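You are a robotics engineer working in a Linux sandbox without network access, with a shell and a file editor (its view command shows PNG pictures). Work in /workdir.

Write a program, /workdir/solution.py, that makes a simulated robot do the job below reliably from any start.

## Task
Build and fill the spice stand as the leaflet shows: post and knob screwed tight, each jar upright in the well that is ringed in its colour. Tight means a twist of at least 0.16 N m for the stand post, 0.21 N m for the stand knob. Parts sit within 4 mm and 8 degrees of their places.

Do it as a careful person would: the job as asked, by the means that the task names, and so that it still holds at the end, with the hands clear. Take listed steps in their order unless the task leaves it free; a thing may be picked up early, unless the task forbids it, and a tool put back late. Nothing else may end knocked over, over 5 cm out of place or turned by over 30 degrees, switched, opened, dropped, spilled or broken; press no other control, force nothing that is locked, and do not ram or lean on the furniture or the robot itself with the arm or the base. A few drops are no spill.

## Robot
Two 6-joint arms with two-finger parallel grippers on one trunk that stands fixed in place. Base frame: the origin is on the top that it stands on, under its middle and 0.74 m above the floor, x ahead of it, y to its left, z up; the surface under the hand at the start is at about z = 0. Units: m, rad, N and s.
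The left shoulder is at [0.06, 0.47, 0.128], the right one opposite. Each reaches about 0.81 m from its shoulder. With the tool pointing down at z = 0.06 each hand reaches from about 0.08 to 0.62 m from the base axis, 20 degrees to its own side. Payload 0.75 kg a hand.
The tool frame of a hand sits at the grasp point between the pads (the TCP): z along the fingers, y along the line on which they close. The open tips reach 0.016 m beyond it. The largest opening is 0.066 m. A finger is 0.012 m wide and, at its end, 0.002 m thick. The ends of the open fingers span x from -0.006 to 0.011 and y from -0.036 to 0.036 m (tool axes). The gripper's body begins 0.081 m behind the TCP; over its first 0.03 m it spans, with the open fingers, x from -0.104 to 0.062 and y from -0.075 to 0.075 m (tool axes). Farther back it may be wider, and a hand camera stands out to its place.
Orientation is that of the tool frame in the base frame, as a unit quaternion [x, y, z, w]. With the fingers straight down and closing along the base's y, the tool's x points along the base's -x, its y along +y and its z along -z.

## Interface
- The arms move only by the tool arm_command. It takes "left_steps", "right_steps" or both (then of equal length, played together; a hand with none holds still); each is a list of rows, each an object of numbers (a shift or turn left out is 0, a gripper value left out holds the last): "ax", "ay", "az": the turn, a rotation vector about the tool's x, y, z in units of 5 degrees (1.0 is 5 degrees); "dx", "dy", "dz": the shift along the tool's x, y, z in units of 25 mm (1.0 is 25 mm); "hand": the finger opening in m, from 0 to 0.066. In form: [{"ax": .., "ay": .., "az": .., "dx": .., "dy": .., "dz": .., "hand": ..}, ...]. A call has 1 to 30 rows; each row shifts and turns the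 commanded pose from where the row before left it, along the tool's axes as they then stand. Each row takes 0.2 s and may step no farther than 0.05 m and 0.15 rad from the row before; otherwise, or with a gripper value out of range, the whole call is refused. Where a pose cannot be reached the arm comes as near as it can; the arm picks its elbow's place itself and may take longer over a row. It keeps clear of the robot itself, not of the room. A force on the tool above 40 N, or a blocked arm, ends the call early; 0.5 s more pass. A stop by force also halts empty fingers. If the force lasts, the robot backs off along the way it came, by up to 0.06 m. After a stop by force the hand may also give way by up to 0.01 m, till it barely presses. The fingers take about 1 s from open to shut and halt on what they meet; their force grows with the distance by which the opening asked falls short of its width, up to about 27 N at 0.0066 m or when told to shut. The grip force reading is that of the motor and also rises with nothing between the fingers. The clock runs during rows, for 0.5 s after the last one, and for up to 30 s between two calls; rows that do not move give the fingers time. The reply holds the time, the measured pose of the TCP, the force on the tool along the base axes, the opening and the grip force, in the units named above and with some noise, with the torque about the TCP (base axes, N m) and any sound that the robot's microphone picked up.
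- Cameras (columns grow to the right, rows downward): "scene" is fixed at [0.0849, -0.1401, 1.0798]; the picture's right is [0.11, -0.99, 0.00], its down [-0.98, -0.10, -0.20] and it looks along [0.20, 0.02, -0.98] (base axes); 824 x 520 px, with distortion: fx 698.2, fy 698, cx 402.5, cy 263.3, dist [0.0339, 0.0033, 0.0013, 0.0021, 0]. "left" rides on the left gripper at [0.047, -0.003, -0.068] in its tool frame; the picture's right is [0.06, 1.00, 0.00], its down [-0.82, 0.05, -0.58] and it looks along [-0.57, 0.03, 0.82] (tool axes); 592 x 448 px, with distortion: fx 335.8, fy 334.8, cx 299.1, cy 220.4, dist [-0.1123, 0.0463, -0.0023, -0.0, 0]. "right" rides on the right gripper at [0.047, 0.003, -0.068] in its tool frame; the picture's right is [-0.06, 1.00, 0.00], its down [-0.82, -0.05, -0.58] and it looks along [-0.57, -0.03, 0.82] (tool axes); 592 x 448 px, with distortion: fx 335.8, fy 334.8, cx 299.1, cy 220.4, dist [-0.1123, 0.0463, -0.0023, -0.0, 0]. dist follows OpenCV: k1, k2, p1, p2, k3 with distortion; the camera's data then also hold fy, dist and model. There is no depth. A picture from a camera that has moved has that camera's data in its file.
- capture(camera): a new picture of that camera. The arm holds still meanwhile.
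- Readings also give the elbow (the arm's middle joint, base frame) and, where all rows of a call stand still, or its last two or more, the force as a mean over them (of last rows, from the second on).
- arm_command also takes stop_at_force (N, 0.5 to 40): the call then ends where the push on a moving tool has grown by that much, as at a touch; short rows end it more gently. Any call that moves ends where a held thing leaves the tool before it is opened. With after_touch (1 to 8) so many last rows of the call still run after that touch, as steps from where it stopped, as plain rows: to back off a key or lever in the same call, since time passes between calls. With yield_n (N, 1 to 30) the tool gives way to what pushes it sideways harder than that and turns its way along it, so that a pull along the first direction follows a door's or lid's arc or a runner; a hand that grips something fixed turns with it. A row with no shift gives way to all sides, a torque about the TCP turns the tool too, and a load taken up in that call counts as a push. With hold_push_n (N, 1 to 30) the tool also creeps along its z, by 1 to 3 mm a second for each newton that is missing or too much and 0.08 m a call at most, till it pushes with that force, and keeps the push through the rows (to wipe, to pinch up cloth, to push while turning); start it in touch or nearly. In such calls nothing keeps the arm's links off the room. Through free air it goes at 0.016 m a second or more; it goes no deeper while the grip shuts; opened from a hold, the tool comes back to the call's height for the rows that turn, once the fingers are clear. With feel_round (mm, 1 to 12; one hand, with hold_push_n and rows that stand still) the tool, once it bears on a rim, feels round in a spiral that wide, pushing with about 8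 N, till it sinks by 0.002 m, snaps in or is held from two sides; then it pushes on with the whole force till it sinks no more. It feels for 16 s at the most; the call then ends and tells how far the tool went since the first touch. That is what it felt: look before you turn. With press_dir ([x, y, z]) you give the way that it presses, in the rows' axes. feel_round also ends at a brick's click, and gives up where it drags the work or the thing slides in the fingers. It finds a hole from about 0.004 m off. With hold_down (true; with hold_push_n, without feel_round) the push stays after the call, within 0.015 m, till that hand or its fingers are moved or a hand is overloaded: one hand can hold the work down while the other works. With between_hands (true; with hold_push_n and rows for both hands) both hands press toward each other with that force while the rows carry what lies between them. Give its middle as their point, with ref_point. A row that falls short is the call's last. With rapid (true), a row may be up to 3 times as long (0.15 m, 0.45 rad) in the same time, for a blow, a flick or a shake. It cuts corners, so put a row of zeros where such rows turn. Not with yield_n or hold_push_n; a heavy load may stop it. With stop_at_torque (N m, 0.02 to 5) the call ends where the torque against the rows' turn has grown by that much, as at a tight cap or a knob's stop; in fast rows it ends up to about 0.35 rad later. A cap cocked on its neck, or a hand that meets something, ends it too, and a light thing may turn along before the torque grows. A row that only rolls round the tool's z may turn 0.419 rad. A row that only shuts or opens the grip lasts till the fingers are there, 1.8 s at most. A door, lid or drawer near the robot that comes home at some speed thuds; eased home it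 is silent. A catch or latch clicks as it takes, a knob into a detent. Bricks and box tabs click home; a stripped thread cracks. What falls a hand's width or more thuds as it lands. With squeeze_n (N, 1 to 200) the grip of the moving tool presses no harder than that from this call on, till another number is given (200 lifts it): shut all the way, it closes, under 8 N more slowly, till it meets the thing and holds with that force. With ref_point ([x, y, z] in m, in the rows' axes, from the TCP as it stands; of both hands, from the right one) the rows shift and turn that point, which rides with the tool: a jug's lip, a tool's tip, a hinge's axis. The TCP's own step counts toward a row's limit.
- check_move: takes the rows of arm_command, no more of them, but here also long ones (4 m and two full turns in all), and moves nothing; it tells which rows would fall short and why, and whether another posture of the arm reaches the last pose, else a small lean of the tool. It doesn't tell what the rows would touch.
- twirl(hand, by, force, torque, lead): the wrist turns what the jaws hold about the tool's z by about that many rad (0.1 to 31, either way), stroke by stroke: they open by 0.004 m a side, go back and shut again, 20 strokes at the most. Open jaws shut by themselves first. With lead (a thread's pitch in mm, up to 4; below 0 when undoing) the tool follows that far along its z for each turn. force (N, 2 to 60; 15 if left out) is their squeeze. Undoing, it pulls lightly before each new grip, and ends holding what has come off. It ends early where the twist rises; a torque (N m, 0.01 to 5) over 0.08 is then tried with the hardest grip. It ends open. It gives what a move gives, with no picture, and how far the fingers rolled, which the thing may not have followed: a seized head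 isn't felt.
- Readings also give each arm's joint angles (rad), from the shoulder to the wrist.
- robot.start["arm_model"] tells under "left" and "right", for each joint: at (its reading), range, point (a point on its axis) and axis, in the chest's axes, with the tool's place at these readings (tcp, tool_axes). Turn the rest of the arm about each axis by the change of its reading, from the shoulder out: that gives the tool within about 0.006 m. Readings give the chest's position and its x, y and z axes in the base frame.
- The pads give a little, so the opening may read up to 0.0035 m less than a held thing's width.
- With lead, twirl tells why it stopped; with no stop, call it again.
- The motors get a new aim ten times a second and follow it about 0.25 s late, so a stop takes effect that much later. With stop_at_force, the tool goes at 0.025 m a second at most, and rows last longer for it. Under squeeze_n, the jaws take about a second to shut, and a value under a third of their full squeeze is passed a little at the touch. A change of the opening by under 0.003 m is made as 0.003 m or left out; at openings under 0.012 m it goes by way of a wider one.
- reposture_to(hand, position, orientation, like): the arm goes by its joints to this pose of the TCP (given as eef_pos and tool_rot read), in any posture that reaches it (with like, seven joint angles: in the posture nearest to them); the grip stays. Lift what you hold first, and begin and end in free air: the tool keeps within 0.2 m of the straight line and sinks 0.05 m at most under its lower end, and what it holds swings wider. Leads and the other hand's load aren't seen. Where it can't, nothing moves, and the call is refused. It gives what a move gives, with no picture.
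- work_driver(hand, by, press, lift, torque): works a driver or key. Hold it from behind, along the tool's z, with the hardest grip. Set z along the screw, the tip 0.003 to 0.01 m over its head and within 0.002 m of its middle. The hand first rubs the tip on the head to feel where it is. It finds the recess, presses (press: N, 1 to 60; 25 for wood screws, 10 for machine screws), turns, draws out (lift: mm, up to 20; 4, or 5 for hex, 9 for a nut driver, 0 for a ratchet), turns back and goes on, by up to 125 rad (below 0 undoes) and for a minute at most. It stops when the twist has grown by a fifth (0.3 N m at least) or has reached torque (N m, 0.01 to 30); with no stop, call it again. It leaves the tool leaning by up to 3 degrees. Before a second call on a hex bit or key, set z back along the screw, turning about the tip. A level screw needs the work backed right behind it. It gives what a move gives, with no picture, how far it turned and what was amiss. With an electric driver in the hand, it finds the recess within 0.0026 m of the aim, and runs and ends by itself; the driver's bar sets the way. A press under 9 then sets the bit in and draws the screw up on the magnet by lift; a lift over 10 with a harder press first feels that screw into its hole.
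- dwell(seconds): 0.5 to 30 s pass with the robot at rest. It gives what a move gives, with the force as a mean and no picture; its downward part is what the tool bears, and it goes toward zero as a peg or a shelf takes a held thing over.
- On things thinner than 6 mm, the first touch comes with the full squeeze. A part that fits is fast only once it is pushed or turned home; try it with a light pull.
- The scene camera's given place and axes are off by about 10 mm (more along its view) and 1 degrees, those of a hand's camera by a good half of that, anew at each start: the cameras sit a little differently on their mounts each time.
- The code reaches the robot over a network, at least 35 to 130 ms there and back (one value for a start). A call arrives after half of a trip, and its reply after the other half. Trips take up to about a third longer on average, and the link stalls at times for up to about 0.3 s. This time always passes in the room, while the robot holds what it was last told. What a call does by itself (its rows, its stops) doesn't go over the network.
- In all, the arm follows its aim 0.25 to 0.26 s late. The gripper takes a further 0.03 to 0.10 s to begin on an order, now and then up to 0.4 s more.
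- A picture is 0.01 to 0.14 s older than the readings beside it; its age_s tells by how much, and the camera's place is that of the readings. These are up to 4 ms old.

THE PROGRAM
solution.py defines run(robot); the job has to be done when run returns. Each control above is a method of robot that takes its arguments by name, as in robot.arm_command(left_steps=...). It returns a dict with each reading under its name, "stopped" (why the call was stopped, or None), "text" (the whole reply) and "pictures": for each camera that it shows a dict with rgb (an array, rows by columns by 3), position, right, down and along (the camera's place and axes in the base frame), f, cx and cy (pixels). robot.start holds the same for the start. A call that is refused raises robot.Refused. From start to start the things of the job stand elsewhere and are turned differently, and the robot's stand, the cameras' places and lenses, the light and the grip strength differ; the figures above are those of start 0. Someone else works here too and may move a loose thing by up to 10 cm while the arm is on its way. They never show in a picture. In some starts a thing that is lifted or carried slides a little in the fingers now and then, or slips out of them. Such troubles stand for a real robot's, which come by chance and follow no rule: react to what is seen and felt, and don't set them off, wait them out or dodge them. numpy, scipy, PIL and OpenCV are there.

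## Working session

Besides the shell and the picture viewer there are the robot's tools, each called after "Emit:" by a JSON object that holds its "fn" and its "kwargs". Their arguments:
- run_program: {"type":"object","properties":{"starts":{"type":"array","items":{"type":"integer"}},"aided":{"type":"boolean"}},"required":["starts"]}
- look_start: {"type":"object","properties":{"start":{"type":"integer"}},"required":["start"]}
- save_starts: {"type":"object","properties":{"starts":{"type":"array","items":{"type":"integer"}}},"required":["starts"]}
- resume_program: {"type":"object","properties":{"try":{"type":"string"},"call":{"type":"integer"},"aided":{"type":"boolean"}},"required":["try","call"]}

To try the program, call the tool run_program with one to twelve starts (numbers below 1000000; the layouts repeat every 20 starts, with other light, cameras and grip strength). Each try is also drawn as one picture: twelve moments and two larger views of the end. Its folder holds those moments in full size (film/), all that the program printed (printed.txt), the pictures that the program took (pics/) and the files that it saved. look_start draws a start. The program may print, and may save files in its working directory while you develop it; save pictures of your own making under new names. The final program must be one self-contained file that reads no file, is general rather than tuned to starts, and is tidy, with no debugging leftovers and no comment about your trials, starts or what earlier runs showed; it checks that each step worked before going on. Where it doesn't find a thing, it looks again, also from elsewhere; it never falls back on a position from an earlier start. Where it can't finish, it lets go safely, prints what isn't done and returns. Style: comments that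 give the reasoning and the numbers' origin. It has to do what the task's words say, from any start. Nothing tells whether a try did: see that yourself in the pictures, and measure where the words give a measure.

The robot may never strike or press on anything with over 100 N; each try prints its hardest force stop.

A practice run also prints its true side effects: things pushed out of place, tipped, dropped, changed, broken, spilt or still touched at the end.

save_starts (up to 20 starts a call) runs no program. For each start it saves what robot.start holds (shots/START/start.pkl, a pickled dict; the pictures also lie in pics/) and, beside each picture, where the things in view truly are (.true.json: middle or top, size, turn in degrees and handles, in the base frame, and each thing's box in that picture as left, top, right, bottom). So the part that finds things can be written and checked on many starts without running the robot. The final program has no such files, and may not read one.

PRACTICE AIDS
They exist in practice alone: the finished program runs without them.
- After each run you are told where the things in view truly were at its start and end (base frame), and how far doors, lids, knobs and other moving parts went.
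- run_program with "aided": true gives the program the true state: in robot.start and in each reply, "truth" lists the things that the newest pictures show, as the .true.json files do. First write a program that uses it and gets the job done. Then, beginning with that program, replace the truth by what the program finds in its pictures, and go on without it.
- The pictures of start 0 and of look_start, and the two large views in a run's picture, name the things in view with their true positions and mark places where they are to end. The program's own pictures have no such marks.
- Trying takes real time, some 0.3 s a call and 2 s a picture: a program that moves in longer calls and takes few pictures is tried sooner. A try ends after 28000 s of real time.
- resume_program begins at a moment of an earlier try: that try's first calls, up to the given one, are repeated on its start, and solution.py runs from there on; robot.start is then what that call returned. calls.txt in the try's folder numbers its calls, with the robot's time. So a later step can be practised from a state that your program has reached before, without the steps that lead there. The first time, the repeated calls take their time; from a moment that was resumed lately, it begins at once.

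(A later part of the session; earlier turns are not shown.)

View /workdir/v_a.png

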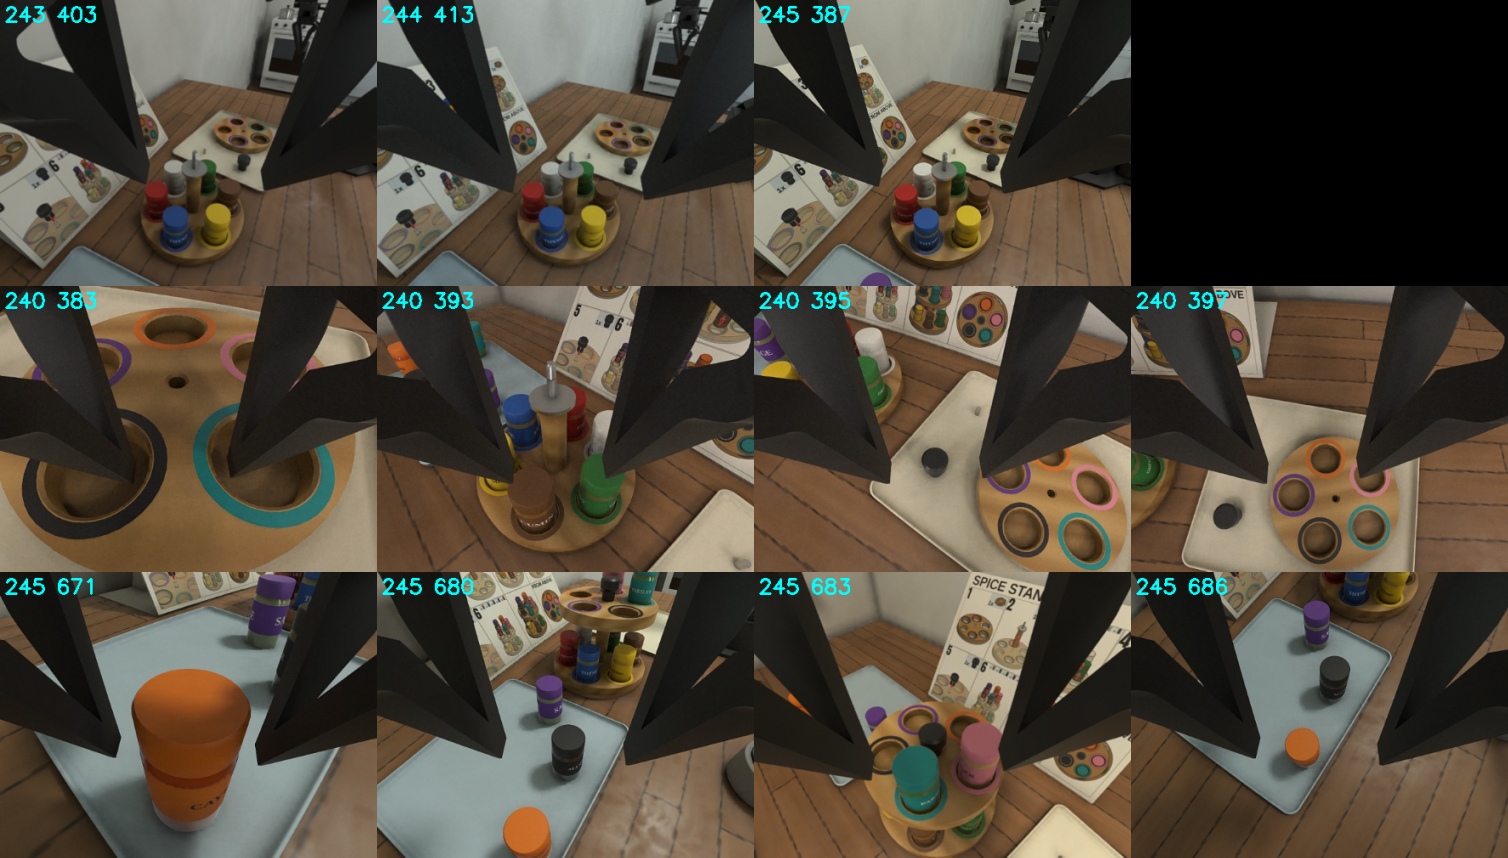

